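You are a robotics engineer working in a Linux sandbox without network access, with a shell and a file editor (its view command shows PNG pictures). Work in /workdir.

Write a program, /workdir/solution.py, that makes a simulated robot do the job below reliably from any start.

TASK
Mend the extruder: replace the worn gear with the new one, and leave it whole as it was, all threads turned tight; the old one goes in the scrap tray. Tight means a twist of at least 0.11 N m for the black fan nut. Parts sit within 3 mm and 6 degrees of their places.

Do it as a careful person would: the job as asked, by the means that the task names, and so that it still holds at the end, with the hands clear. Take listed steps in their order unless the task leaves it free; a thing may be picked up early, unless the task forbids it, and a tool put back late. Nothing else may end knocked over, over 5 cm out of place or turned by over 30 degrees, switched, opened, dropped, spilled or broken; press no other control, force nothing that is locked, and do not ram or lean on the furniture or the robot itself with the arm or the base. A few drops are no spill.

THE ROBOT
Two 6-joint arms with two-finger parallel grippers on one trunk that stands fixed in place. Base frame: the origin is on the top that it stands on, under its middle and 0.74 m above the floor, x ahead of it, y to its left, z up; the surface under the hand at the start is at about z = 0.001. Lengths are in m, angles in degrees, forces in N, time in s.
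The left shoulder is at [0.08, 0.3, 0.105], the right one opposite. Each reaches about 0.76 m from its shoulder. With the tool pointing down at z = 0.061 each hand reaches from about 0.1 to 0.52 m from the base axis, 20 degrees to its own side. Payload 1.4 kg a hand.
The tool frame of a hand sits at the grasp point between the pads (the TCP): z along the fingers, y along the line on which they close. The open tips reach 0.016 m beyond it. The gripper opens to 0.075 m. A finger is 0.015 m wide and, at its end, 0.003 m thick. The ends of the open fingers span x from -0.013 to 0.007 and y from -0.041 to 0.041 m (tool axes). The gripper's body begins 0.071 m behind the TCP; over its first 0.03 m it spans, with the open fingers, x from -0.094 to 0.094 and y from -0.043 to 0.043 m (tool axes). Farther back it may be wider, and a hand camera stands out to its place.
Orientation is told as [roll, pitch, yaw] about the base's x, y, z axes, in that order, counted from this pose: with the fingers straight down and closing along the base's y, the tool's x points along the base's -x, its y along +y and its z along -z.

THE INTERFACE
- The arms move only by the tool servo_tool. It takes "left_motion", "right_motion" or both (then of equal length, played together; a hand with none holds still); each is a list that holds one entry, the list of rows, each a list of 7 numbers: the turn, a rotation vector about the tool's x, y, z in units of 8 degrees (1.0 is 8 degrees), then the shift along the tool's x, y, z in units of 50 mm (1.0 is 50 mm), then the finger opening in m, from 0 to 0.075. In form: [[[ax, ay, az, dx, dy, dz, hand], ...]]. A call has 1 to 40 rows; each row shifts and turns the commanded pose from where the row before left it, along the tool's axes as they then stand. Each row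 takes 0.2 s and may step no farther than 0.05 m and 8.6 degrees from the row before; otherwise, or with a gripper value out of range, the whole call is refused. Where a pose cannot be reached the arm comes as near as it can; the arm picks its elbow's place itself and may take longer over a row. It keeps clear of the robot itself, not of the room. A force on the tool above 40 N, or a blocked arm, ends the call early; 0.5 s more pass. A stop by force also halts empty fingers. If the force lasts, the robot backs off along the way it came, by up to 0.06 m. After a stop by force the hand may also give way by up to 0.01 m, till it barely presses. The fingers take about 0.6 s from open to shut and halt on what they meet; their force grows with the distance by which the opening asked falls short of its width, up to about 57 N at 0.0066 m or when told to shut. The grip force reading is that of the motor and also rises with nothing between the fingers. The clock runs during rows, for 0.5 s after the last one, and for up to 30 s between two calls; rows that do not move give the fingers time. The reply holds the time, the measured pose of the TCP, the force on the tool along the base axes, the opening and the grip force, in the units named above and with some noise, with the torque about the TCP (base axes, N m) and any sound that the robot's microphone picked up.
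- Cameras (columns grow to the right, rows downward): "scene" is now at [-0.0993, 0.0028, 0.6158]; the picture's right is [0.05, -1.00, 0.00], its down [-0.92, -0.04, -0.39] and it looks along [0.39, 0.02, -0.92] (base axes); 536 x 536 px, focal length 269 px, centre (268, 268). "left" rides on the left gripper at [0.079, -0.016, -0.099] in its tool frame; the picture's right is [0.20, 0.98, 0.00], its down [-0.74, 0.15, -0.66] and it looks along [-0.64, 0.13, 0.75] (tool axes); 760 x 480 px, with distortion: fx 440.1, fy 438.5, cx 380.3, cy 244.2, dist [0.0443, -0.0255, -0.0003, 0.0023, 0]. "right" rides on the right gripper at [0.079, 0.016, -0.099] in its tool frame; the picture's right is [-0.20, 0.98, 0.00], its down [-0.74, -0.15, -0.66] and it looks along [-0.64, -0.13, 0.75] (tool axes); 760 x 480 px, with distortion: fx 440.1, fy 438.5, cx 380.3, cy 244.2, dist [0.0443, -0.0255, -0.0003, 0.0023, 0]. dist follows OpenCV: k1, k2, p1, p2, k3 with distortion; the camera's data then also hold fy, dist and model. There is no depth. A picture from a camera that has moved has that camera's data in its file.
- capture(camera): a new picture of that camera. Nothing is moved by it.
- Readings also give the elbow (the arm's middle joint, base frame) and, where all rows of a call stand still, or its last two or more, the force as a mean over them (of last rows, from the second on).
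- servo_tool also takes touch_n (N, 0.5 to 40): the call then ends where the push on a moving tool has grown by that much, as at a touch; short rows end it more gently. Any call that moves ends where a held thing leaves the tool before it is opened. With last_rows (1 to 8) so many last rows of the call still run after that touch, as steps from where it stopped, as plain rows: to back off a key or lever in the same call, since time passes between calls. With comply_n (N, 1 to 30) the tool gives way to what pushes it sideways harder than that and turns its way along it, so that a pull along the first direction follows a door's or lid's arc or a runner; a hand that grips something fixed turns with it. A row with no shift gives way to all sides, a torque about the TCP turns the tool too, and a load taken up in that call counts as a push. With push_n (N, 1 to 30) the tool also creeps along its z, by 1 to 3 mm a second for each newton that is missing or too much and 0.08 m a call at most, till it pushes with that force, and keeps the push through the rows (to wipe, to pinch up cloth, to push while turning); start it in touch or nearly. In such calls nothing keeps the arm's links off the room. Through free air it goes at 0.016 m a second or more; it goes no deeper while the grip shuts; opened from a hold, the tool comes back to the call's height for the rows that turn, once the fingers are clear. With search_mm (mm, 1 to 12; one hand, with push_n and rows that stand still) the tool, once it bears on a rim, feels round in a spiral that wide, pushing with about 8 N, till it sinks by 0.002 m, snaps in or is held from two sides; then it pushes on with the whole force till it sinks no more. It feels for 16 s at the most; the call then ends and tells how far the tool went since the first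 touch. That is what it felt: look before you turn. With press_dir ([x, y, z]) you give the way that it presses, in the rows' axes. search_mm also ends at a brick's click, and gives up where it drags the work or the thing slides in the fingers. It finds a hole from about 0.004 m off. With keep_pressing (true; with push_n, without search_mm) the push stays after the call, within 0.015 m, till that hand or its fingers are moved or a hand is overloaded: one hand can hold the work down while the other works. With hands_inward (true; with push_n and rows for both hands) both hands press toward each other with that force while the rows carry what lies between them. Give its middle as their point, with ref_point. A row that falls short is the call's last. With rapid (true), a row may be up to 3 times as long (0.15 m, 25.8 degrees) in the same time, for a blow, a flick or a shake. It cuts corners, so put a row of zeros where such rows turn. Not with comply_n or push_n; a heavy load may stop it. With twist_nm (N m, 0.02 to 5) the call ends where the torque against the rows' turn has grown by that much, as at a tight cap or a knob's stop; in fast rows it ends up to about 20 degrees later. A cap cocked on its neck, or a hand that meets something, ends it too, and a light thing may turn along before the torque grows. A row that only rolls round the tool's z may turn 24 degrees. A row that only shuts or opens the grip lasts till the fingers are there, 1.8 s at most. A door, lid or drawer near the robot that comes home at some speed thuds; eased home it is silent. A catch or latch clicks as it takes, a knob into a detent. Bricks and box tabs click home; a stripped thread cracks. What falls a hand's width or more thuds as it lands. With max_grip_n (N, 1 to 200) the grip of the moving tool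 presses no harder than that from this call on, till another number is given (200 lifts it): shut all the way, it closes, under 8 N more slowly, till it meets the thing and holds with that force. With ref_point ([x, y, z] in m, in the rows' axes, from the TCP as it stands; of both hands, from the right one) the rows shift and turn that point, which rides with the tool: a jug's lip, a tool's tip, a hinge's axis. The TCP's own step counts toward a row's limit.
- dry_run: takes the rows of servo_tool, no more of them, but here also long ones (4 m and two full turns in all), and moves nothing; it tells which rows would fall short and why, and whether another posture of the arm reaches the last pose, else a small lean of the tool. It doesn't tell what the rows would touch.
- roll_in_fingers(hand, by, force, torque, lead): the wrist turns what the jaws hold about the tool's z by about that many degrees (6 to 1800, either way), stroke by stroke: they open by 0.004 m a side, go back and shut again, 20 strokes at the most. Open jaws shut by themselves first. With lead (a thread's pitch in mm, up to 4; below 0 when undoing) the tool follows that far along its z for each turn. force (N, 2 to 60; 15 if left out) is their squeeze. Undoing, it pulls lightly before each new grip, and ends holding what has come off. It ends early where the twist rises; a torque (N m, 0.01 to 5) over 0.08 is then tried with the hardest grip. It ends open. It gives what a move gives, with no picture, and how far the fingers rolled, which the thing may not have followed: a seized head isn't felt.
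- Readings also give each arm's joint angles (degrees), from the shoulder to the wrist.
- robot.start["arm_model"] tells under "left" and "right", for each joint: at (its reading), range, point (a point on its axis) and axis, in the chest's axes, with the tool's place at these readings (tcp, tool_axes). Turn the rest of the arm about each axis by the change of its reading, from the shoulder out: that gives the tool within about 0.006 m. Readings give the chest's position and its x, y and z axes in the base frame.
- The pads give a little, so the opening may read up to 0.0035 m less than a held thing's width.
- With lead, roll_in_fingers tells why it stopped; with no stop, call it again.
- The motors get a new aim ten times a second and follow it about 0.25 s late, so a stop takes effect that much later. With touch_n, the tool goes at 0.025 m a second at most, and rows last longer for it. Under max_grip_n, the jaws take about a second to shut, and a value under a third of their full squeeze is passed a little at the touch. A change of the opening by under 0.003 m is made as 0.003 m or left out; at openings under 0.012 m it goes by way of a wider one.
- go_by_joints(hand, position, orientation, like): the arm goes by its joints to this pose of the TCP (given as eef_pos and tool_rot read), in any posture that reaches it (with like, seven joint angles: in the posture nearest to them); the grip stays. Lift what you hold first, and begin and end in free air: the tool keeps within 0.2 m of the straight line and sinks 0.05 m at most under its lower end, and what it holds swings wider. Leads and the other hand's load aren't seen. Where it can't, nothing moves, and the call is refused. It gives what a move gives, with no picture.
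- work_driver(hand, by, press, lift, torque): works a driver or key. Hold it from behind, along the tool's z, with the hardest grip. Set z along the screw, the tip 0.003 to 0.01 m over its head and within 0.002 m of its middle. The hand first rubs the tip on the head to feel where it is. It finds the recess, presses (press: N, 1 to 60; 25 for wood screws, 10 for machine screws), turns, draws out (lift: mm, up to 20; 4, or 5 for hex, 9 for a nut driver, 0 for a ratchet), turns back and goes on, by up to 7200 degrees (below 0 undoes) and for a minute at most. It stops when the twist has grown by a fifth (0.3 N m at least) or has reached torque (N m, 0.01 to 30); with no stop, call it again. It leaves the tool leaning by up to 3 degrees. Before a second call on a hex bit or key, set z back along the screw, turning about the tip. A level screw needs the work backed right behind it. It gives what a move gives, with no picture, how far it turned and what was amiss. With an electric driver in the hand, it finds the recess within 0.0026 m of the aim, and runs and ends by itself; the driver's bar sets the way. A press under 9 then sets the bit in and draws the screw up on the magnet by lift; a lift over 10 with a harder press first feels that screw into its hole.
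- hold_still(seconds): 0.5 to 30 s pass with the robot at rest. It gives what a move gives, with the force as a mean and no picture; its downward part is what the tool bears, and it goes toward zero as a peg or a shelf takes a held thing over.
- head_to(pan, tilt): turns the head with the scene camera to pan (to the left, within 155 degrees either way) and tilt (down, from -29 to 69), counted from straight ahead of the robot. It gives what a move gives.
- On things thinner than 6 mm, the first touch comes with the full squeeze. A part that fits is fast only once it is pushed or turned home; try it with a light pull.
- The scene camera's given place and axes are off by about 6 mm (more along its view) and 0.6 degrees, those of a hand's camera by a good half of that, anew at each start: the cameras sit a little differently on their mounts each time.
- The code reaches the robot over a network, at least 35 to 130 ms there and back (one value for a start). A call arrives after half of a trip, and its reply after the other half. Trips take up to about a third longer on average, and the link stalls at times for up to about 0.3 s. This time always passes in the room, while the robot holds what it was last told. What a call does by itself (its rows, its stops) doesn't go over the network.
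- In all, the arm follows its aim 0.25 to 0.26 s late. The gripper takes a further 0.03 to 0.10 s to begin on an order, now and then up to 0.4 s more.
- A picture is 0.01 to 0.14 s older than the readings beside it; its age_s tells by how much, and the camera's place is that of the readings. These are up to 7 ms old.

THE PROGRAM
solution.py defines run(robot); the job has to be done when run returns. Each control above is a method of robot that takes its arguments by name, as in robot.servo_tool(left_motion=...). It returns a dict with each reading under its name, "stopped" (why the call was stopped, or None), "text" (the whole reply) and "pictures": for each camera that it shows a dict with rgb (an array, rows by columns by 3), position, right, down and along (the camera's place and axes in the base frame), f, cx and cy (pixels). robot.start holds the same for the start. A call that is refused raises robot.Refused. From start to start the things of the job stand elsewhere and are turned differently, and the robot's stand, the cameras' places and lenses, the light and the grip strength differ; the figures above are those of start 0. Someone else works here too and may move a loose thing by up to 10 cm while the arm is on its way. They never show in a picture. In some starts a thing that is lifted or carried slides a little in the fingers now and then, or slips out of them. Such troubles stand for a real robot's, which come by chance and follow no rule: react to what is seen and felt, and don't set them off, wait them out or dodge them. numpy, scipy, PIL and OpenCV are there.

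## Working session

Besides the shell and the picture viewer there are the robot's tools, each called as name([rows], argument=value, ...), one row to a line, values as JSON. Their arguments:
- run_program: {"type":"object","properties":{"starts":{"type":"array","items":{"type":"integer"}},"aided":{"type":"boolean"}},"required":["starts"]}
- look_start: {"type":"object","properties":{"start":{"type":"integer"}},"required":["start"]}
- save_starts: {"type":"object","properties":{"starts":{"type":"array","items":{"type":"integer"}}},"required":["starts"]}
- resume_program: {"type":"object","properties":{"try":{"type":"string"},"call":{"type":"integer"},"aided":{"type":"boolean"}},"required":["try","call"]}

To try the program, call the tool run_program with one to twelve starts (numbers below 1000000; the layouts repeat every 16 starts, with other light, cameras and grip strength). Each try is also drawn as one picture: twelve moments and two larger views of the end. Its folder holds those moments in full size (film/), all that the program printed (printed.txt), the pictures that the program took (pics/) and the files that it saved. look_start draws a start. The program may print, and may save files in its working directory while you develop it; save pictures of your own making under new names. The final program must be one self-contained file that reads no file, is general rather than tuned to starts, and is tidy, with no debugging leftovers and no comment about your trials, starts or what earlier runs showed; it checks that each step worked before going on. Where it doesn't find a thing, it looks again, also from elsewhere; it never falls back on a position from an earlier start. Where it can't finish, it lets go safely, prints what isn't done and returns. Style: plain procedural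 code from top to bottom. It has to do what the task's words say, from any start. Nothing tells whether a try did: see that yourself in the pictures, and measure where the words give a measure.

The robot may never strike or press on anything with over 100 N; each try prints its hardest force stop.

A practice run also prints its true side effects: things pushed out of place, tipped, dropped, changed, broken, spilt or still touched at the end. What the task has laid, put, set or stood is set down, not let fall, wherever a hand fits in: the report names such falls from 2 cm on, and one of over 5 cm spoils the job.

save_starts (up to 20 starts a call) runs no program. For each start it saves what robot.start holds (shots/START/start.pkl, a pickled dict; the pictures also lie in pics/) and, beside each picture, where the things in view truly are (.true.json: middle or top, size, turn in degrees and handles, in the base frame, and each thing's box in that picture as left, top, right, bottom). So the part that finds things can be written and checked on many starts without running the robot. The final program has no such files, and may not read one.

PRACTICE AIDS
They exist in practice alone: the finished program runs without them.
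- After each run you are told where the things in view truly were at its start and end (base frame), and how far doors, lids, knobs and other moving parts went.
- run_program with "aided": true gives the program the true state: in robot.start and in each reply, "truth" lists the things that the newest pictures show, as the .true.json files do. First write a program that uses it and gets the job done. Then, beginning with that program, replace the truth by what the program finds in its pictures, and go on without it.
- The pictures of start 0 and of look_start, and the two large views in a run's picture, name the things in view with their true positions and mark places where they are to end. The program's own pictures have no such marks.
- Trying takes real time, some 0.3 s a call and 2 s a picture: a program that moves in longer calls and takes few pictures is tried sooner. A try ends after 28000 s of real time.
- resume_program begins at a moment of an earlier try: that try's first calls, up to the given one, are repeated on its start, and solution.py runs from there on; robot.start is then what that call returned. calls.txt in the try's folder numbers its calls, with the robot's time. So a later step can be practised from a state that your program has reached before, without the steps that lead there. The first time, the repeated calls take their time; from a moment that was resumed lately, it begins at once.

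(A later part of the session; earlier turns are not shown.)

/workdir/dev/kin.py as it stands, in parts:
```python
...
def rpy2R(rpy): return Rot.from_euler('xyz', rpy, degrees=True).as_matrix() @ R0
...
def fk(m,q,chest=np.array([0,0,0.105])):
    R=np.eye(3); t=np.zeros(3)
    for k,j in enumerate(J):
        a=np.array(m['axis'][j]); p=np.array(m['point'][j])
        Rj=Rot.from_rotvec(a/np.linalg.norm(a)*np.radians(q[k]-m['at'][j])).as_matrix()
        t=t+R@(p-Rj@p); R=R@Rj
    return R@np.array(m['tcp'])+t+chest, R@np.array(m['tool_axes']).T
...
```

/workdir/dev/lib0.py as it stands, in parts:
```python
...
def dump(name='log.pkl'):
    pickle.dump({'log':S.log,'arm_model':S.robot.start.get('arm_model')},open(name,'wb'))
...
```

View /workdir/pics/m.png

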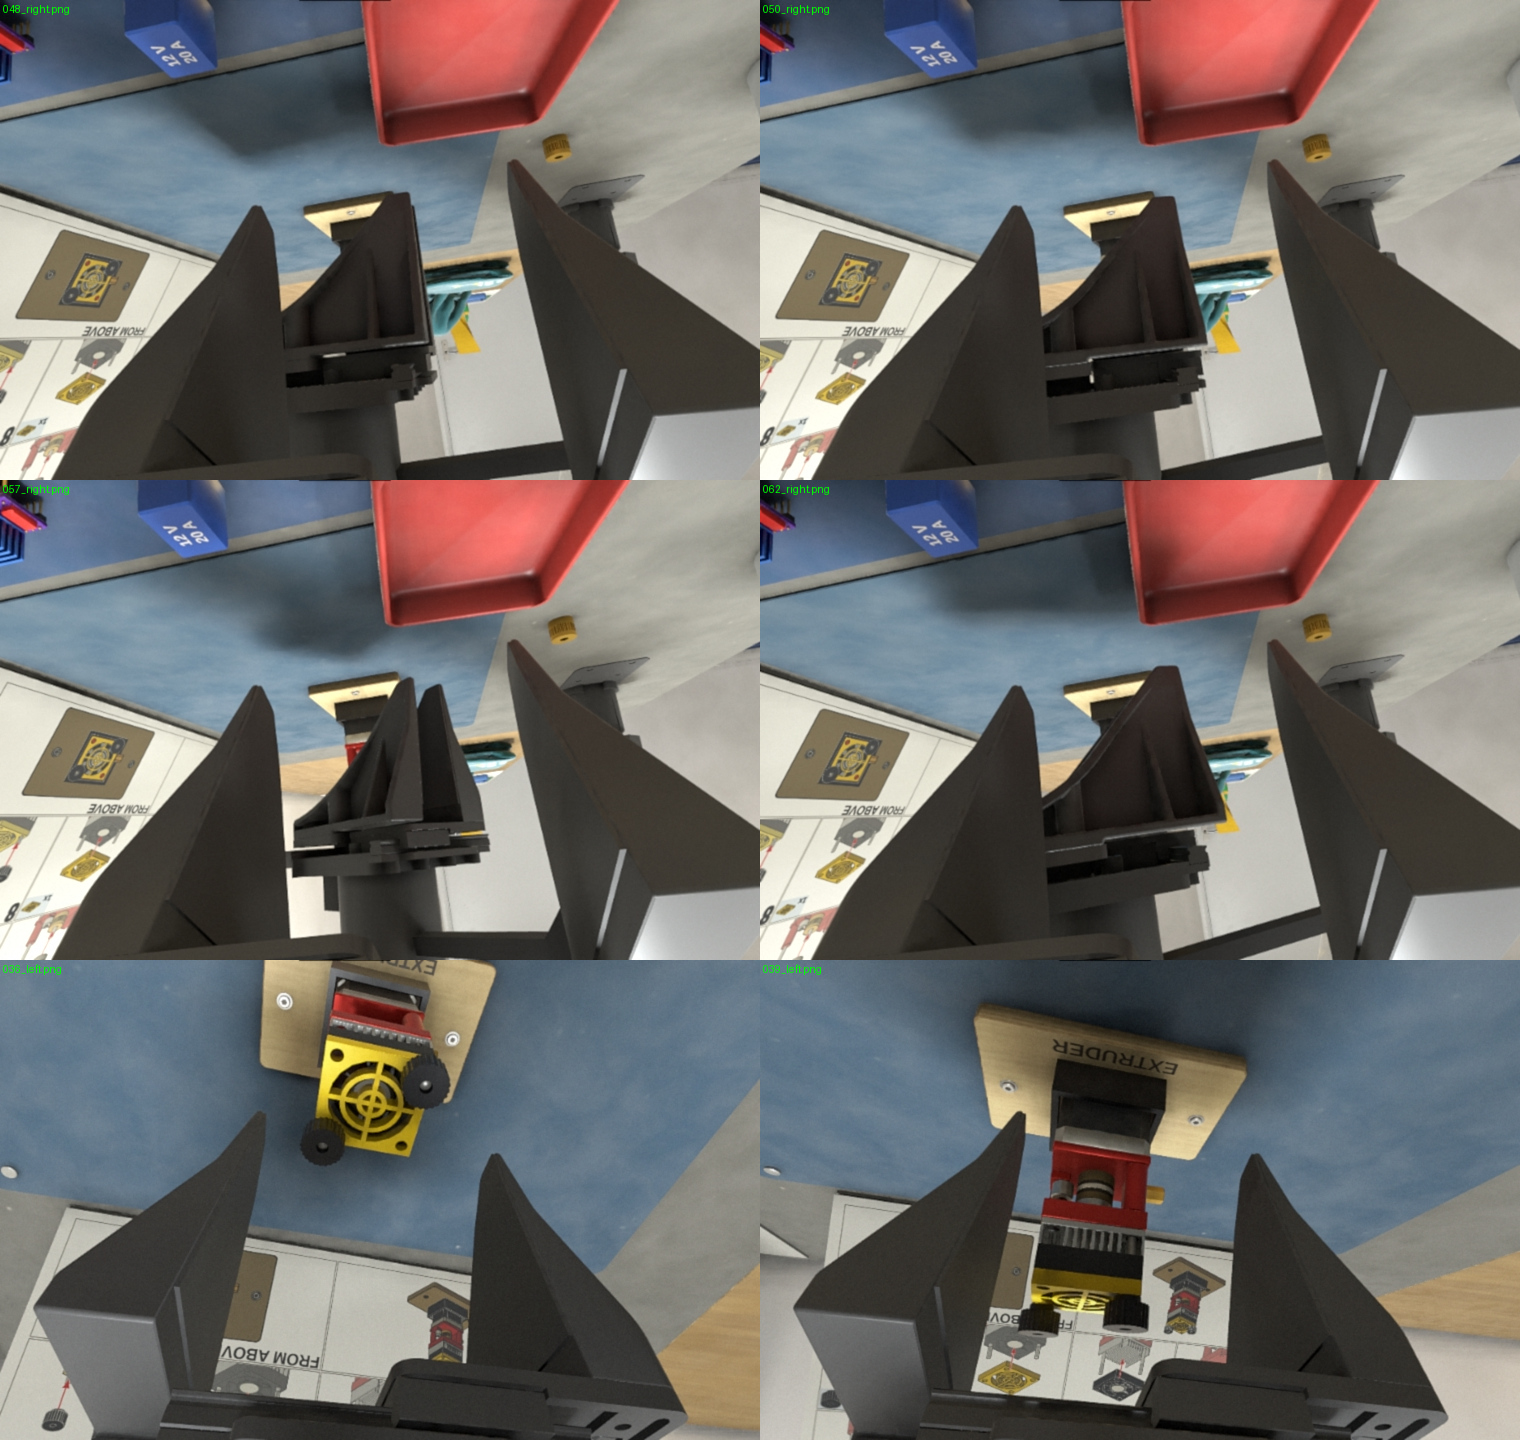

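```bash
cd /workdir; python3 -c "
from PIL import Image
P='runs/004_start7/pics/'
W=Image.new('RGB',(1700,1500))
W.paste(Image.open(P+'036_left.png').crop((250,0,510,220)).resize((1040,880),Image.BICUBIC),(0,0))
W.paste(Image.open(P+'039_left.png').crop((260,160,420,390)).resize((640,920),Image.BICUBIC),(1050,0))
W.paste(Image.open(P+'048_right.png').crop((270,180,450,380)).resize((540,600),Image.BICUBIC),(0,890))
W.paste(Image.open(P+'029_left.png').crop((200,0,540,200)).resize((1020,600),Image.BICUBIC),(600,920))
W.save('pics/m.png')"
```

```text
(no output)
```

View /workdir/pics/m.png

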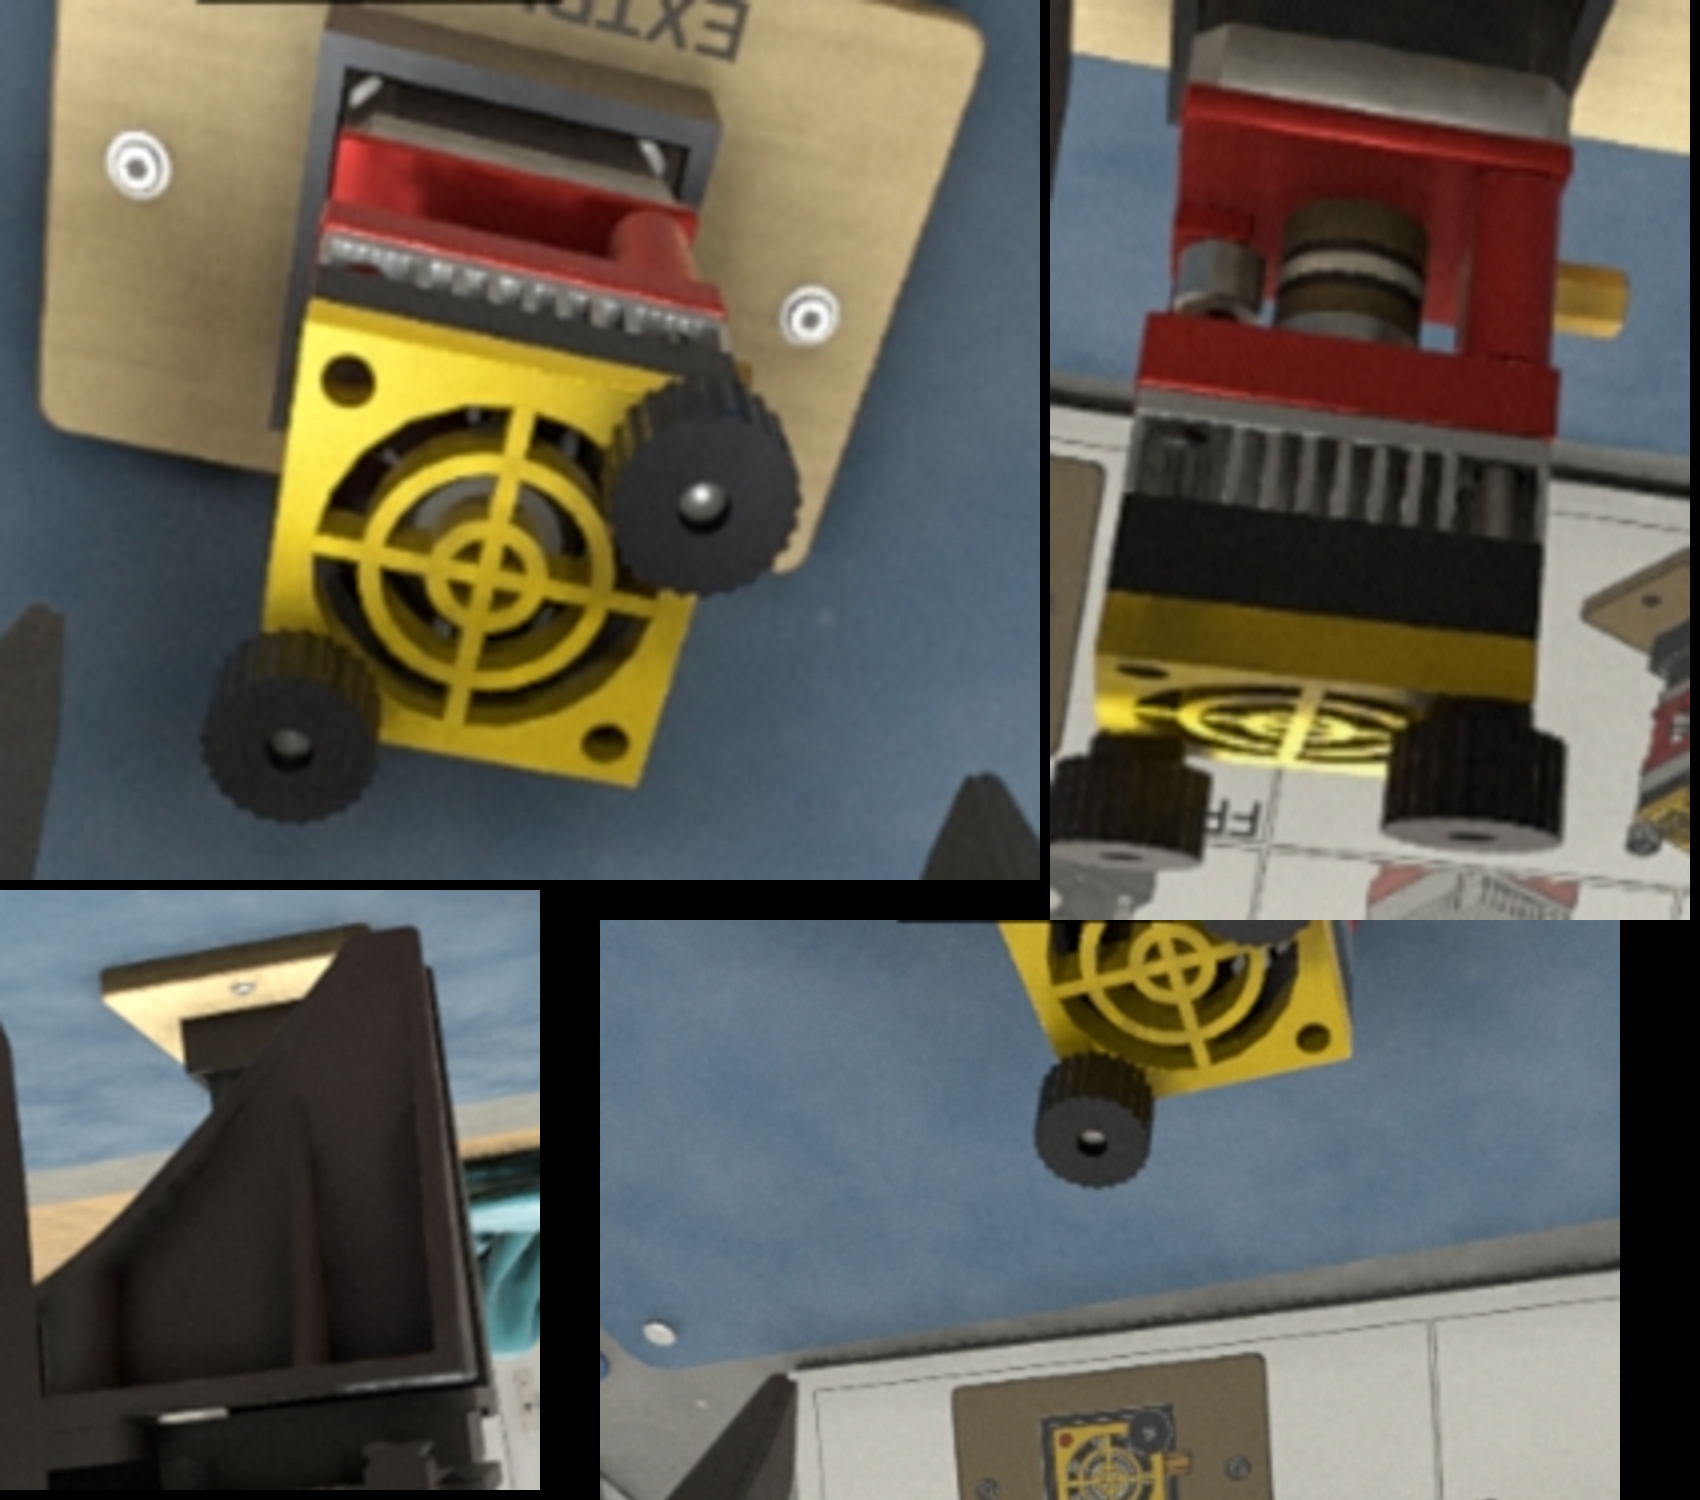

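```bash
cd /workdir; cat > dev/vis0.py <<'EOF'
import numpy as np, cv2, pickle
from scipy.spatial.transform import Rotation as Rot
from scipy.ndimage import map_coordinates, gaussian_filter1d
np.set_printoptions(precision=4, suppress=True, linewidth=170)
def camR(pic):
    R=np.column_stack([pic['right'],pic['down'],pic['along']]); u,_,v=np.linalg.svd(R); return u@v
def project(pic,R,p,P):
    c=(np.asarray(P)-p)@R; x=c[...,0]/c[...,2]; y=c[...,1]/c[...,2]
    k1,k2,p1,p2,k3=pic.get('dist',np.zeros(5)); r2=x*x+y*y; g=1+r2*(k1+r2*(k2+r2*k3))
    xd=x*g+2*p1*x*y+p2*(r2+2*x*x); yd=y*g+p1*(r2+2*y*y)+2*p2*x*y
    return np.stack([pic['f']*xd+pic['cx']-0.5, pic.get('fy',pic['f'])*yd+pic['cy']-0.5],-1)
def ray(pic,R,uv):
    K=np.array([[pic['f'],0,pic['cx']-0.5],[0,pic.get('fy',pic['f']),pic['cy']-0.5],[0,0,1]])
    xy=cv2.undistortPoints(np.asarray(uv,float).reshape(-1,1,2),K,np.asarray(pic.get('dist',np.zeros(5)),float)).reshape(-1,2)
    return np.c_[xy,np.ones(len(xy))]@R.T
def hit(pic,R,p,uv,z):
    d=ray(pic,R,uv); return p+d*((z-p[2])/d[:,2:])
def line(a,b,n):
    a=np.array(a,float);b=np.array(b,float); t=(np.arange(n)+.5)/n
    return np.c_[a+np.outer(t,b-a), np.tile((b-a)/np.linalg.norm(b-a),(n,1))]
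def arc(c,r,n,a0=0,a1=360):
    t=np.radians(a0+(a1-a0)*(np.arange(n)+.5)/n); s=np.sign(a1-a0)
    return np.c_[c[0]+r*np.cos(t),c[1]+r*np.sin(t),np.full(n,c[2]),-s*np.sin(t),s*np.cos(t),0*t]
def rect(hx,hy,z,n,m=0.):
    return np.vstack([line([-hx+m,-hy,z],[hx-m,-hy,z],n),line([hx,-hy+m,z],[hx,hy-m,z],n),line([hx-m,hy,z],[-hx+m,hy,z],n),line([-hx,hy-m,z],[-hx,-hy+m,z],n)])
def blocked(P,eye,solids,eps=3e-4):
    d=eye-P; L=np.linalg.norm(d,axis=1); d=d/L[:,None]; out=np.zeros(len(P),bool)
    for s in solids:
        cx,cy,z0,z1=s[:4]
        with np.errstate(all='ignore'):
            a=(z0+eps-P[:,2])/d[:,2]; b=(z1-eps-P[:,2])/d[:,2]; lo=np.minimum(a,b); hi=np.maximum(a,b)
            q=P[:,:2]-[cx,cy]
            if len(s)==5:
                A=(d[:,:2]**2).sum(1); B=(q*d[:,:2]).sum(1); D=B*B-A*((q*q).sum(1)-(s[4]-eps)**2)
                r=np.sqrt(np.maximum(D,0)); lo=np.maximum(lo,(-B-r)/A); hi=np.where(D>0,np.minimum(hi,(-B+r)/A),-1)
            else:
                for k in (0,1):
                    a=(-s[4+k]+eps-q[:,k])/d[:,k]; b=(s[4+k]-eps-q[:,k])/d[:,k]
                    lo=np.maximum(lo,np.minimum(a,b)); hi=np.minimum(hi,np.maximum(a,b))
        out|=(hi>np.maximum(lo,0))
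    return out
def rectify(pic,R,p,c,z,half,res):
    g=np.arange(-half,half,res); X,Y=np.meshgrid(g,-g)
    uv=project(pic,R,p,np.stack([c[0]+X,c[1]+Y,np.full_like(X,z)],-1)).astype(np.float32)
    return cv2.remap(pic['rgb'],uv[...,0],uv[...,1],cv2.INTER_CUBIC)
EOF
cat > dev/t1.py <<'EOF'
import sys; sys.path.insert(0,'dev')
from vis0 import *
from PIL import Image, ImageDraw
L=pickle.load(open('runs/004_start7/log.pkl','rb'))['log']
pic=L[14]['pic']
# hand-picked points in the 4x crop
def c(x,y): return [250+x/4-0.5,y/4-0.5]
uv=np.array([c(348,381),c(605,742),c(486,570),c(304,318),c(636,787),c(702,503),c(290,750)])
P=np.array([[-16,-16,113],[16,16,113],[0,0,113],[-20.25,-20.25,113],[20.25,20.25,113],[-16,16,125],[16,-16,125]])/1000+[0.305,0.168,0]
from scipy.optimize import least_squares
R=camR(pic);p=pic['position']
print(project(pic,R,p,P)-uv)
f=lambda x:(project(pic,Rot.from_rotvec(x[3:]).as_matrix()@R,p+x[:3],P)-uv).ravel()
s=least_squares(f,np.zeros(6));print(s.x[:3]*1000,np.degrees(s.x[3:]),s.fun)
R=Rot.from_rotvec(s.x[3:]).as_matrix()@R;p=p+s.x[:3]
print((hit(pic,R,p,[c(138,166),c(810,318)],0.008)-[.305,.168,0])*1000)
print((hit(pic,R,p,[c(45,300),c(56,50),c(200,458),c(900,300),c(900,8)],0.008)-[.305,.168,0])*1000)
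im=Image.fromarray(rectify(pic,R,p,[.305,.168],.113,.025,.00005));d=ImageDraw.Draw(im)
for k in range(0,1001,100):
    for j in range(0,1001,20): d.point([(k,j),(j,k)],fill=(255,0,0)); d.ellipse([k-1,j-1,k+1,j+1],fill=(255,0,0));d.ellipse([j-1,k-1,j+1,k+1],fill=(255,0,0))
im.save('pics/m.png')
EOF
python3 dev/t1.py
```

```text
[[ 8.2055 -0.8015]
 [13.0109  3.9204]
 [10.9419  3.2531]
 [ 8.2033 -0.2459]
 [12.9633  3.2148]
 [15.9122  2.7757]
 [ 7.5431  5.6925]]
[ 1.4824  1.4397 13.7502] [0.2992 2.4521 0.6876] [-0.38   -0.7761  0.3354  0.2577 -0.0704  0.9616  0.4355  0.6128 -0.0585 -0.6968  0.1538 -0.1771 -0.4262 -0.2032]
[[ -0.5474 -49.2979   8.    ]
 [ -0.0562  48.2942   8.    ]]
[[ 20.3798 -61.0239   8.    ]
 [-12.6221 -60.9951   8.    ]
 [ 39.2855 -36.8695   8.    ]
 [ -5.123   60.3051   8.    ]
 [-40.5732  47.2479   8.    ]]
```

View /workdir/pics/m.png

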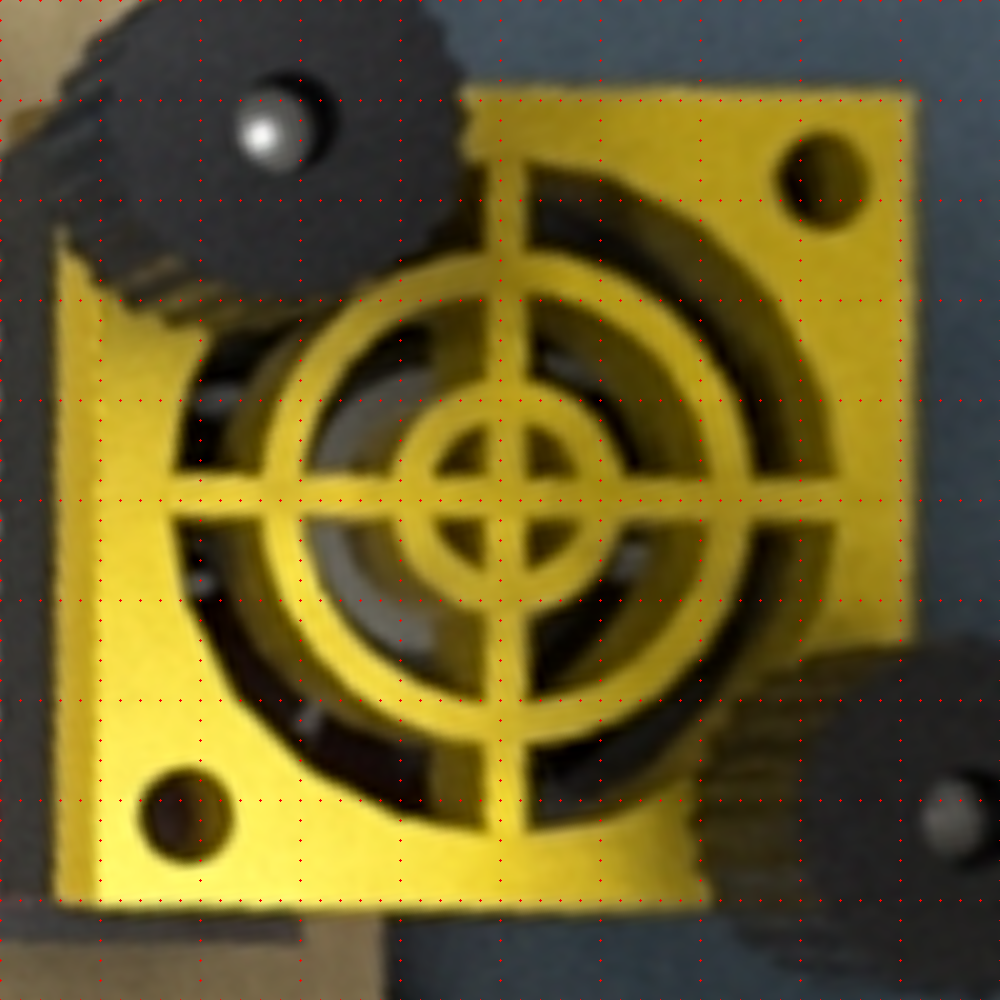

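```bash
cd /workdir; cat >> dev/vis0.py <<'EOF'
YEL=np.array([.5,.5,-1.]); LUM=np.array([.33,.34,.33]); WOOD=np.array([.8,.2,-.7]); RED=np.array([1.,-.6,-.4])
def grads(pic,s=0.8):
    if '_g' not in pic:
        im=cv2.GaussianBlur(pic['rgb'].astype(np.float32),(0,0),s)
        pic['_g']=np.concatenate([cv2.Sobel(im,-1,1,0,ksize=1)/2,cv2.Sobel(im,-1,0,1,ksize=1)/2],2)
    return pic['_g']
def sample(G,uv):
    sh=uv.shape[:-1]; m=uv.reshape(-1,sh[-1],2).astype(np.float32)
    a=np.concatenate([cv2.remap(G[...,k:k+3],m,None,cv2.INTER_LINEAR) for k in (0,3)],2)
    return a.reshape(*sh,6)
def normals(pic,R,p,E):
    uv=project(pic,R,p,E[:,:3]); t=project(pic,R,p,E[:,:3]+1e-4*E[:,3:6])-uv; t/=np.linalg.norm(t,axis=1,keepdims=True)+1e-12
    return uv,np.c_[t[:,1],-t[:,0]]   # toward the left of the tangent seen from above = inside
def response(pic,uv,n,W):
    g=sample(grads(pic),uv); d=g[...,:3]*n[:,None,:1]+g[...,3:]*n[:,None,1:]
    return np.where(np.abs(W).sum(1)[:,None]>0,(d*W[:,None]).sum(2),np.linalg.norm(d,axis=2)*.6)
def search(pic,uv,n,W,rng):
    s=np.arange(-rng,rng+.01,.5); r=response(pic,uv[:,None]+s[None,:,None]*n[:,None],n,W)
    pk=(r[:,1:-1]>=r[:,:-2])&(r[:,1:-1]>r[:,2:])
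    sc=np.where(pk,np.sqrt(np.maximum(r[:,1:-1],0))*np.exp(-(s[1:-1]/rng)**2),0); k=sc.argmax(1)+1; i=np.arange(len(k))
    a,b,c=r[i,k-1],r[i,k],r[i,k+1]
    return s[k]+.25*(a-c)/np.minimum(a-2*b+c,-1e-6), np.where(sc.max(1)>0,b,0)
def shift(pic,uv,n,W,rng,step=1.5):
    g=np.arange(-rng,rng+.01,step); D=np.stack(np.meshgrid(g,g),-1).reshape(-1,2)
    r=np.sqrt(np.maximum(response(pic,uv[:,None]+D[None],n,W),0)).mean(0)
    return D[r.argmax()],r.max()
def inside(pic,uv,m=4):
    h,w=pic['rgb'].shape[:2]; return (uv[:,0]>m)&(uv[:,0]<w-m)&(uv[:,1]>m+2)&(uv[:,1]<h-m)
def col(E,w): return np.c_[E,np.tile(w,(len(E),1))]
EOF
cat > dev/ba1.py <<'EOF'
import sys; sys.path.insert(0,'dev')
from vis0 import *
from scipy.optimize import least_squares
from PIL import Image, ImageDraw
D=pickle.load(open(sys.argv[1],'rb')); L=[l for l in D['log'] if l['tag']=='ext']
E0=np.array([float(sys.argv[2]),float(sys.argv[3]),0])
names=dict(h=20.5,r1=3.9,r2=5.8,r3=10.2,r4=12.2,r5=16.6,bar=1,hr=2.45,px=40,py=61,pz=8,sy=49,sr=4,sz=8.5,nr=8.3,nz=125,gx=0,gy=0,gyaw=0,rh=21,rz=55,ch=21,cz0=78,cz1=86,gz0=107,kh=25.5,kz=24)
def model(v):
    m={k:x/1000 for k,x in zip(names,v)}; z=.113; c=[0,0,z]; G=[rect(m['h'],m['h'],z,10,.001)]
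    for q in range(4):
        a=q*90
        G+=[arc(c,m['r1'],2,a+65,a+25),arc(c,m['r2'],3,a+22,a+68),arc(c,m['r3'],5,a+78,a+12),arc(c,m['r4'],6,a+10,a+80),arc(c,m['r5'],7,a+82,a+8)]
        Q=Rot.from_euler('z',a,degrees=True).as_matrix()
        for r0,r1 in((.007,.009),(.0133,.0155)):
            for e in (line([r0,-m['bar'],z],[r1,-m['bar'],z],2),line([r1,m['bar'],z],[r0,m['bar'],z],2)): G.append(np.c_[e[:,:3]@Q.T,e[:,3:]@Q.T])
    G+=[arc([s*.016,s*.016,z],m['hr'],8,360,0) for s in(1,-1)]
    G=np.vstack(G); Q=Rot.from_euler('z',m['gyaw']*1000,degrees=True).as_matrix(); G=np.c_[G[:,:3]@Q.T+[m['gx'],m['gy'],0],G[:,3:]@Q.T]
    return np.vstack([col(G,YEL),col(rect(m['px'],m['py'],m['pz'],16,.006),WOOD)]+[col(arc([0,s*m['sy'],m['sz']],m['sr'],10),[-.5,0,1]) for s in (1,-1)]
      +[col(arc([s*.016,-s*.016,m['nz']],m['nr'],16),[0,0,0]) for s in(1,-1)]+[col(rect(m['ch'],m['ch'],m['cz1'],8,.002),-RED),col(rect(m['ch'],m['ch'],m['cz0'],8,.002),[0,0,0]),col(rect(m['rh'],m['rh'],m['rz']-.003,8,.002),RED),col(rect(m['h'],m['h'],m['gz0'],8,.002),YEL),col(rect(m['kh'],m['kh'],m['pz'],8,.002),-WOOD)])
sol=[(0,0,.078,.113,.0205,.0205),(0,0,.024,.055,.021,.021),(0,0,.008,.024,.0255,.0255),(.016,-.016,.113,.125,.0083),(-.016,.016,.113,.125,.0083)]
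v=np.array(list(names.values()),float); X=np.zeros((len(L),6))
def pose(l,x):
    R=camR(l['pic']);p=l['pic']['position']-E0; Q=Rot.from_rotvec(x[3:]/100).as_matrix(); c=np.array([0,0,.113])
    return Q@R,Q@(p-c)+c+x[:3]/1000
def fingermask(pic):
    m=np.zeros((480,760),np.uint8)
    for P in ([[264,145],[278,160],[272,230],[225,445],[400,410],[470,410],[476,210],[500,185],[560,265],[670,375],[720,480],[60,480],[25,360],[50,315],[215,195]],):
        P=np.array(P)
        if l['cam']=='right': P=np.c_[760-P[:,0],P[:,1]]
        cv2.fillPoly(m,[P],1)
    return m
def vis(l,x,E):
    R,p=pose(l,x); uv,n=normals(l['pic'],R,p,E); ok=inside(l['pic'],uv)&~blocked(E[:,:3],p,sol)
    i=np.clip(uv,0,[759,479]).astype(int); ok&=fingermask(l['pic'])[i[:,1],i[:,0]]==0
    return ok,uv,n
E=model(v)
for i,l in enumerate(L):
    X[i]=[0,0,8,0,0,0]
    ok,uv,n=vis(l,X[i],E); g=(E[:,6]==.5)&(E[:,2]>.11)&~blocked(E[:,:3],pose(l,X[i])[1],sol)
    d,s=shift(l['pic'],uv[g],n[g],E[g,6:],60)
    f=lambda x:np.r_[(project(l['pic'],*pose(l,x),E[g,:3])-uv[g]-d).ravel(),(x-X[i])*.3]
    X[i]=least_squares(f,X[i]).x
    for it,rng in enumerate([4,3,3,14,12,9,6,4,3]):
        ok,uv,n=vis(l,X[i],E)
        if it<3: ok&=g
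        elif it<6: ok&=g|(E[:,6]==.8)
        o,w=search(l['pic'],uv[ok],n[ok],E[ok,6:],rng)
        if it>=3:
            o2,w2=search(l['pic'],uv[ok],n[ok],E[ok,6:],3); o=np.where(g[ok],o2,o); w=np.where(g[ok],w2,w)
        t=uv[ok]+o[:,None]*n[ok]; w=np.clip(w/10,0,1)
        f=lambda x:np.r_[((project(l['pic'],*pose(l,x),E[ok,:3])-t)*n[ok]).sum(1)*w,x*.02]
        X[i]=least_squares(f,X[i],loss='cauchy',f_scale=rng/4).x
v0=v.copy()
for it,rng in enumerate([5,4,3,3,2.5,2.5,2]):
    E=model(v); dE=[(model(v+.01*e)-E)[:,:3]/.01 for e in np.eye(len(v))]; A=[];b=[]
    for i,l in enumerate(L):
        ok,uv,n=vis(l,X[i],E); o,w=search(l['pic'],uv[ok],n[ok],E[ok,6:],rng); w=np.clip(w/10,0,1)/np.sqrt(1+(o/(rng/4))**2)
        a=np.zeros((ok.sum(),len(v)+X.size)); R,p=pose(l,X[i])
        for k in range(len(v)): a[:,k]=((project(l['pic'],R,p,E[ok,:3]+.01*dE[k][ok])-uv[ok])*n[ok]).sum(1)/.01
        for k in range(6): a[:,len(v)+6*i+k]=((project(l['pic'],*pose(l,X[i]+.01*np.eye(6)[k]),E[ok,:3])-uv[ok])*n[ok]).sum(1)/.01
        A.append(a*w[:,None]); b.append(o*w)
    A=np.vstack(A);b=np.concatenate(b); H=A.T@A+np.diag(np.r_[np.full(len(v),.05),np.full(X.size,1e-3)]); d=np.linalg.solve(H,A.T@b)
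    v+=d[:len(v)]; X+=d[len(v):].reshape(-1,6); print(it,np.sqrt((b**2).mean()))
print({k:round(float(x),2) for k,x in zip(names,v)})
E=model(v); W=Image.new('RGB',(400*4,400*4))
for i,l in enumerate(L):
    R,p=pose(l,X[i]); l['R']=R; l['p']=p+E0; l['pic'].pop('_g',0)
    print(i,np.round(X[i,:3],1),np.round(np.degrees(X[i,3:]/100),2),np.round((l['p']-l['pic']['position'])*1000,1),l['read'][l['cam']+'_joint angles'])
    ok,uv,n=vis(l,X[i],E); im=Image.fromarray(l['pic']['rgb']); d=ImageDraw.Draw(im)
    for u in uv[ok]: d.point(tuple(np.round(u)),fill=(0,255,0))
    W.paste(im.crop((180,0,580,400)),(400*(i%4),400*(i//4)))
W.save('pics/m.png'); pickle.dump({'L':L,'arm_model':D['arm_model']},open(sys.argv[4],'wb'))
EOF
time python3 dev/ba1.py runs/004_start7/log.pkl 0.305 0.1675 dev/ba7.pkl
```

```text
0 0.4740769932606063
1 0.31135779760930843
2 0.25013567308081736
3 0.2446174048423481
4 0.21762873382999978
5 0.21465489490388298
6 0.1897044416955699
{'h': 20.53, 'r1': 3.8, 'r2': 5.94, 'r3': 10.25, 'r4': 12.47, 'r5': 16.71, 'bar': 1.08, 'hr': 2.24, 'px': 40.03, 'py': 59.9, 'pz': 10.79, 'sy': 47.98, 'sr': 4.26, 'sz': 11.3, 'nr': 8.33, 'nz': 124.95, 'gx': 0.0, 'gy': 0.02, 'gyaw': -0.02, 'rh': 21.09, 'rz': 55.99, 'ch': 20.28, 'cz0': 76.12, 'cz1': 86.4, 'gz0': 107.05, 'kh': 25.31, 'kz': 24.0}
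0 [-5.4  2.1 10.5] [0.68 1.44 1.09] [-1.4 -1.  12.1] [24.7, 10.9, 0.0, 84.6, 84.8, 89.8, 24.7]
1 [-4.8 -0.1 10.1] [0.75 1.55 0.99] [ 0.1 -3.  11. ] [21.3, 7.4, 0.0, 88.7, 83.9, 90.1, 51.0]
2 [-3.2 -1.1  9.7] [0.72 1.75 1.08] [ 2.7 -3.3  9.4] [19.5, 2.8, 0.0, 93.9, 83.6, 90.2, 79.6]
3 [-1.1 -0.3  8.9] [0.71 1.8  1.3 ] [ 5.2 -1.8  7.5] [19.4, -1.2, 0.0, 97.9, 83.3, 90.0, 104.5]
4 [-4.8  5.9 10.3] [0.76 1.34 1.45] [-1.9  2.1 12.3] [28.5, 11.0, 0.0, 84.3, 84.3, 90.0, -1.2]
5 [-3.5  8.  10.2] [0.8  1.34 1.47] [-1.5  4.7 12.2] [32.6, 10.4, 0.0, 85.2, 84.6, 90.0, -27.1]
6 [-1.7  9.2  9.6] [0.76 1.38 1.44] [-0.1  6.9 11. ] [35.6, 6.8, 0.0, 89.4, 83.9, 89.9, -54.4]
7 [1.1 9.  8.7] [0.78 1.63 1.36] [3.7 8.2 8.3] [37.6, 0.2, 0.0, 96.6, 83.5, 90.2, -97.8]
8 [-6.2 11.9  5.3] [0.7  1.71 1.13] [-4.   9.4  7.7] [37.3, -11.2, 0.0, 105.9, 65.6, 93.0, -53.2]
9 [-9.8  7.4  5.6] [0.66 1.65 0.94] [-6.9  4.2  9.2] [29.5, -8.8, 0.0, 102.3, 66.1, 90.2, -0.9]
10 [-9.6  2.5  6.5] [0.49 1.77 0.86] [-4.6 -0.1  9. ] [19.8, -12.3, 0.0, 106.8, 65.9, 86.7, 50.5]
11 [-12.    8.3   4.3] [0.63 1.59 1.17] [-8.5  4.5  7.6] [28.6, -9.2, 0.0, 94.1, 69.8, 90.1, -1.1]
12 [-7.3  7.1  7.3] [0.66 1.51 1.12] [-4.9  3.1 11.2] [28.9, -7.5, 0.0, 102.6, 74.8, 90.1, -1.0]
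13 [-4.3  5.2 11.2] [0.72 1.34 1.31] [-1.2  2.5 12.3] [29.2, 19.3, 0.0, 76.1, 84.5, 90.1, -0.9]
14 [-5.4  2.4 10.6] [0.75 1.45 1.03] [-1.4 -0.9 12.2] [24.4, 10.9, 0.0, 84.9, 84.4, 89.8, 24.3]
15 [-7.5  5.7  3. ] [0.88 1.66 1.13] [-6.2  1.7  7.8] [40.8, -21.5, 0.0, 130.0, 52.4, 106.2, 38.2]
real	0m7.374s
user	0m7.929s
sys	0m0.455s
```

View /workdir/pics/m.png

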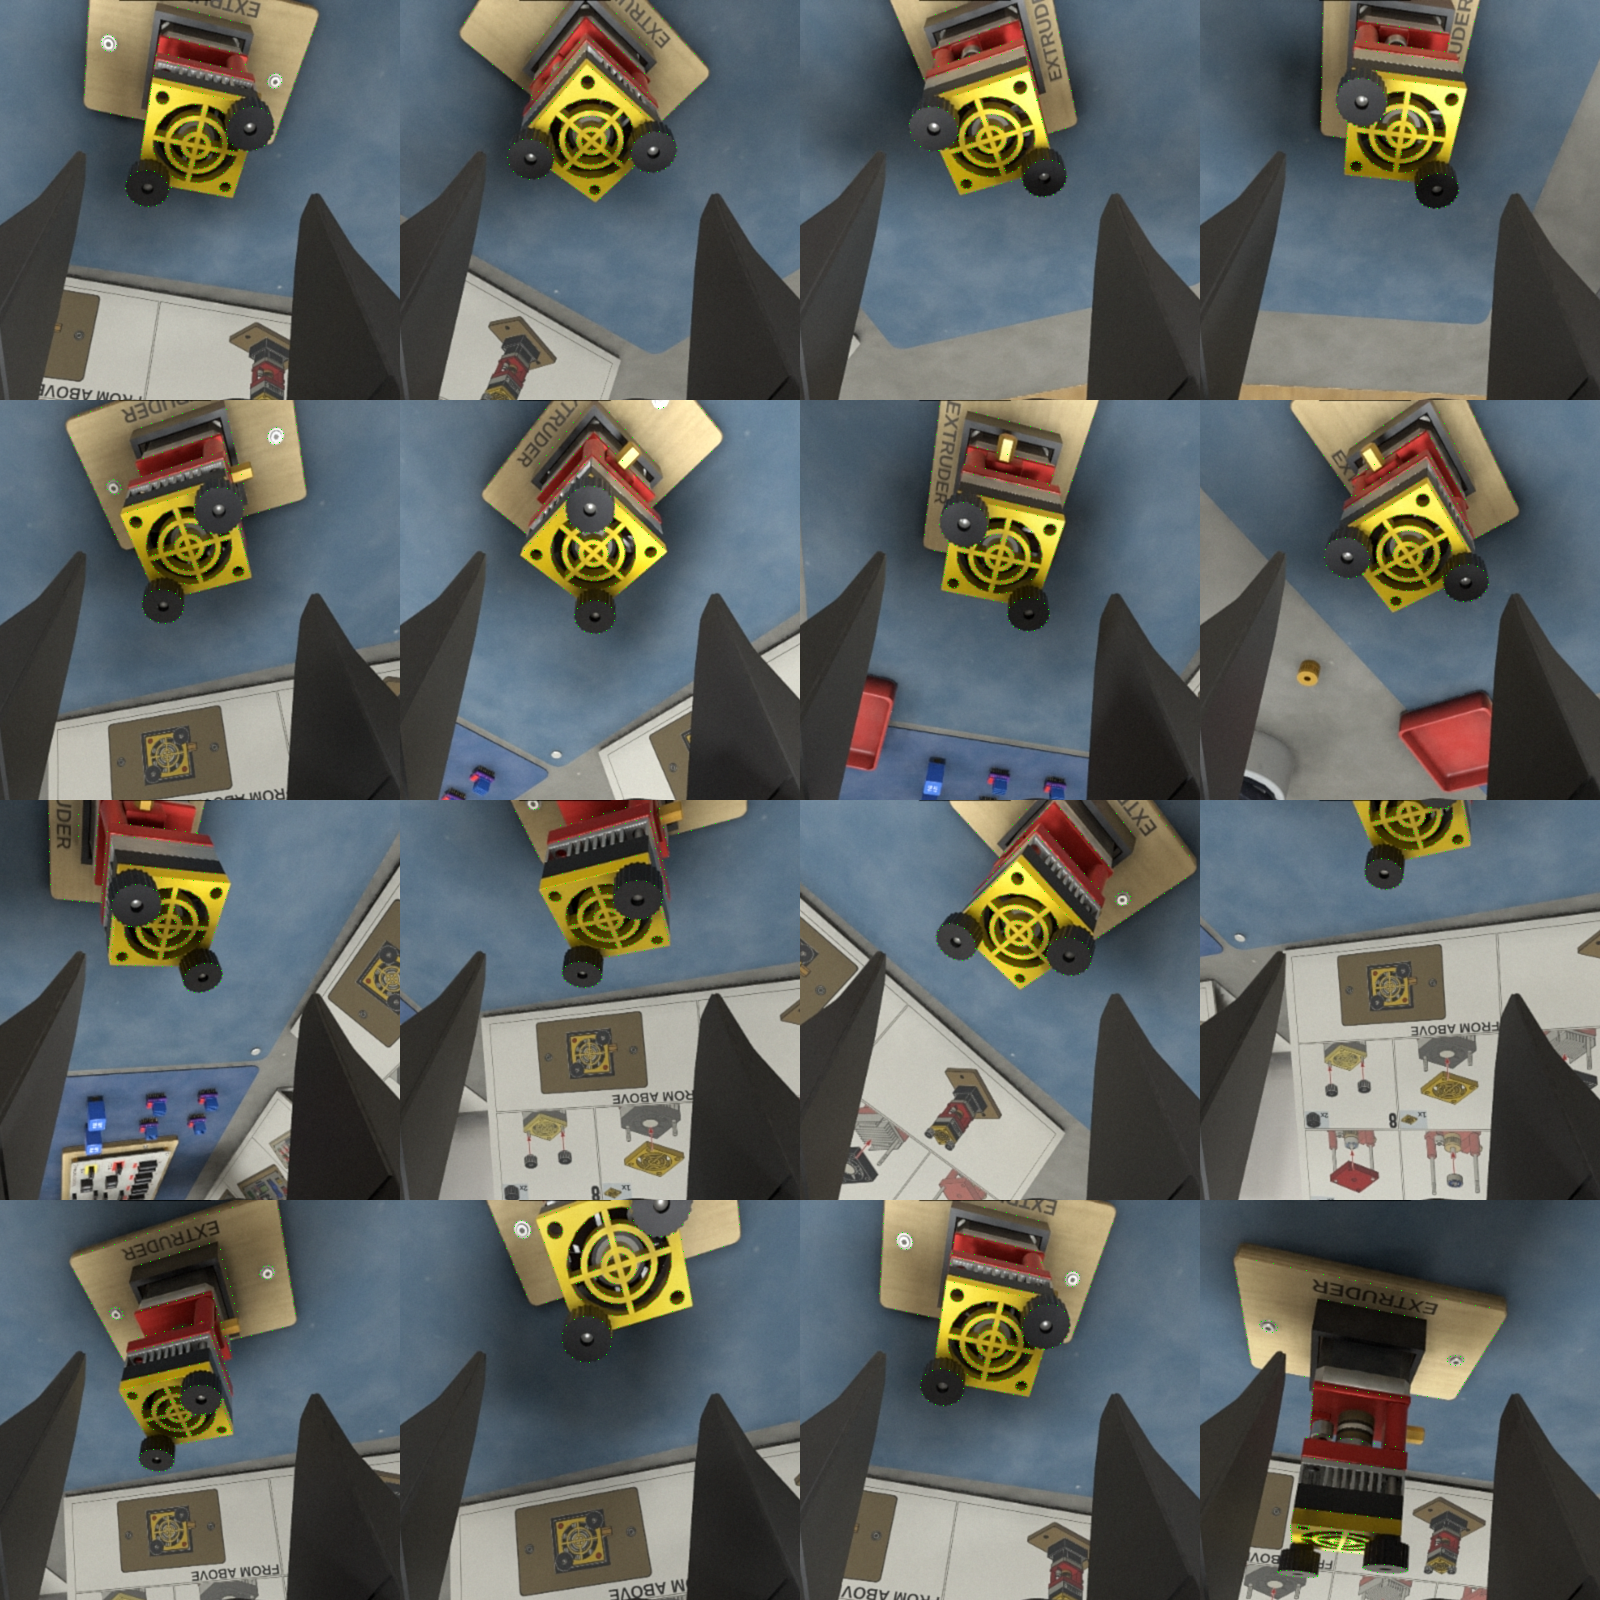

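```bash
cd /workdir; cat > dev/kfit.py <<'EOF'
import sys; sys.path.insert(0,'dev')
from vis0 import *
from kin import fk, ik, rpy2R, J
from scipy.optimize import least_squares
D=pickle.load(open(sys.argv[1],'rb')); L=D['L']; h=L[0]['cam']; m=D['arm_model'][h]
Q=[];T=[]
for l in L:
    r=l['read']; p=np.array(r[h+'_eef_pos']); R=rpy2R(r[h+'_tool_rot']); q=np.array(r[h+'_joint angles'])[J]
    a,b=fk(m,q); Rc=camR(l['pic'])
    Q.append(q); T.append((p,R))
    print('fk-read',np.round((a-p)*1000,2),np.round(np.degrees(Rot.from_matrix(b@R.T).as_rotvec()),2),'cam in tool',np.round(R.T@(l['pic']['position']-p)*1000,2),np.round(np.degrees(Rot.from_matrix(R.T@Rc).as_rotvec()),2))
def lever(q):
    # horizontal reach of the hand beyond shoulder, elbow, wrist
    a2=np.radians(q[1]); return np.array([np.sin(a2), np.sin(np.radians(q[1]+q[2])), np.sin(np.radians(q[1]+q[2]+q[3]))])
def res(x,full=False):
    out=[]
    for l,q,(p,R) in zip(L,Q,T):
        dq=x[:6].copy(); s=lever(q)
        if len(x)>15: dq[1]+=x[15]*s[0]+x[16]*s[1]; dq[2]+=x[17]*s[1]; dq[3]+=x[18]*s[2]
        a0,b0=fk(m,q); a1,b1=fk(m,q+dq)
        Rc=b0.T@camR(l['pic']); pc=b0.T@(l['pic']['position']-a0)
        Rt=b1@Rc@Rot.from_rotvec(np.radians(x[9:12])).as_matrix(); pt=a1+b1@(pc+x[6:9]/1000)+x[12:15]/1000
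        tip=np.array([-.079,.016,.115]); v=b0@tip; 
        dR=Rt@l['R'].T
        out.append(np.r_[(pt+dR@v-l['p']-v)*1000, np.degrees(Rot.from_matrix(dR).as_rotvec())*2])
    out=np.array(out)
    return out if full else np.r_[out.ravel(),x[:6]*.03,x[6:9]*.05,x[9:12]*.3,x[12:15]*[.3,.3,.3],x[15:]*.05]
for n in (15,19):
    s=least_squares(res,np.zeros(n)); o=res(s.x,True); o[:,3:]/=2
    print('dq',s.x[:6].round(2),'cam',s.x[6:9].round(2),s.x[9:12].round(2),'base',s.x[12:15].round(2),s.x[15:].round(2)); print(o.round(2)); print(o.std(0))
EOF
python3 dev/kfit.py dev/ba7.pkl
```

```text
fk-read [0.33 0.16 0.12] [ 0.04 -0.05  0.  ] cam in tool [ 76.69 -16.37 -97.94] [-34.41 -28.03  74.86]
fk-read [ 0.03 -0.27  0.23] [-0.05 -0.01  0.  ] cam in tool [ 77.37 -16.5  -98.36] [-34.35 -28.01  74.77]
fk-read [ 0.08  0.18 -0.35] [ 0.1   0.09 -0.  ] cam in tool [ 77.81 -16.7  -97.99] [-34.38 -28.1   74.8 ]
fk-read [ 0.04 -0.09 -0.38] [0.   0.09 0.  ] cam in tool [ 77.68 -16.57 -98.17] [-34.31 -28.01  74.78]
fk-read [0.06 0.16 0.12] [ 0.   -0.01  0.1 ] cam in tool [ 76.87 -16.3  -98.24] [-34.43 -27.99  74.78]
fk-read [-0.27 -0.24  0.17] [0.07 0.03 0.  ] cam in tool [ 76.64 -16.06 -98.04] [-34.38 -27.87  74.82]
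fk-read [-0.04 -0.18  0.17] [-0.03  0.03  0.  ] cam in tool [ 76.7  -14.97 -98.27] [-34.31 -28.05  75.06]
fk-read [ 0.03  0.21 -0.04] [ 0.05 -0.03 -0.  ] cam in tool [ 77.35 -15.69 -98.18] [-34.26 -27.9   74.78]
fk-read [-0.2   0.29  0.09] [ 0.04  0.03 -0.04] cam in tool [ 76.73 -15.53 -97.77] [-34.35 -28.04  74.85]
fk-read [0.43 0.07 0.43] [-0.03 -0.1  -0.05] cam in tool [ 76.93 -16.16 -97.91] [-34.31 -28.03  74.85]
fk-read [0.28 0.11 0.25] [ 0.02 -0.08  0.03] cam in tool [ 76.91 -17.39 -98.21] [-34.35 -28.18  74.76]
fk-read [0.25 0.03 0.46] [-0.04 -0.1   0.09] cam in tool [ 76.42 -16.18 -97.92] [-34.34 -27.98  74.79]
fk-read [-0.06 -0.35 -0.  ] [-0.02  0.01 -0.02] cam in tool [ 76.9  -16.1  -97.99] [-34.39 -27.99  74.79]
fk-read [0.21 0.13 0.42] [-0.05 -0.09  0.1 ] cam in tool [ 76.66 -16.22 -97.93] [-34.46 -28.07  74.72]
fk-read [ 0.38 -0.3   0.24] [-0.01 -0.14  0.  ] cam in tool [ 76.76 -16.7  -97.74] [-34.48 -28.    74.78]
fk-read [-0.   -0.05  0.15] [ 0.09 -0.05  0.02] cam in tool [ 77.43 -16.27 -97.42] [-34.52 -28.13  74.79]
dq [-0.5   0.02  0.59  1.21 -0.15  0.65] cam [  4.41  -0.75 -13.3 ] [-0.2   0.08  0.01] base [ 4.99 -1.14 -2.01] []
[[ 0.02  0.78  0.06  0.07  0.1   0.11]
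 [ 0.12  0.75 -0.09 -0.04  0.1   0.21]
 [ 0.32  0.36 -0.29 -0.03  0.02  0.11]
 [-0.04 -0.51 -0.13 -0.05  0.06 -0.1 ]
 [-0.57 -0.38  0.15 -0.02  0.13 -0.25]
 [-0.41 -0.21  0.21 -0.04  0.09 -0.27]
 [-0.17  0.1   0.24  0.    0.08 -0.24]
 [ 0.23 -0.08  0.09  0.02 -0.04 -0.16]
 [ 0.2  -0.43  0.34 -0.08 -0.17 -0.05]
 [ 0.22  0.51 -0.15 -0.09 -0.08  0.21]
 [ 0.66  0.11 -0.26 -0.03  0.01  0.32]
 [ 0.82 -0.1   0.17 -0.14  0.02 -0.05]
 [ 0.05 -0.04 -0.2  -0.    0.01  0.06]
 [-0.94 -0.21  0.21  0.04  0.12 -0.11]
 [ 0.    0.52 -0.09 -0.02  0.09  0.17]
 [-0.96 -1.06 -0.06  0.02 -0.37 -0.01]]
[0.4799 0.4793 0.1887 0.0502 0.1256 0.175 ]
dq [-0.62  0.14  1.38  1.51 -0.17  0.69] cam [ 4.47 -0.5  -9.49] [-0.24 -0.02  0.12] base [ 5.01 -1.81  0.03] [ 0.21 -0.21 -1.11  1.08]
[[ 0.11  0.66 -0.07  0.02 -0.    0.12]
 [ 0.21  0.66 -0.16 -0.07 -0.01  0.21]
 [ 0.38  0.29 -0.27 -0.05 -0.09  0.12]
 [-0.02 -0.58 -0.04 -0.07 -0.04 -0.09]
 [-0.48 -0.5   0.02 -0.08  0.04 -0.24]
 [-0.33 -0.33  0.06 -0.13  0.01 -0.27]
 [-0.12 -0.03  0.15 -0.11  0.02 -0.23]
 [ 0.25 -0.17  0.11 -0.1  -0.1  -0.15]
 [ 0.09 -0.17  0.45  0.02 -0.02 -0.06]
 [-0.04  0.6   0.02  0.02  0.07  0.21]
 [ 0.33 -0.09 -0.13  0.07  0.16  0.33]
 [ 0.25  0.14  0.21  0.01  0.24 -0.04]
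 [-0.1  -0.12 -0.04 -0.    0.02  0.07]
 [-0.78 -0.26 -0.04 -0.01  0.06 -0.1 ]
 [ 0.1   0.41 -0.22 -0.07 -0.01  0.18]
 [-0.29 -0.34 -0.05  0.2  -0.23  0.  ]]
[0.3057 0.3922 0.1698 0.0791 0.101  0.176 ]
```

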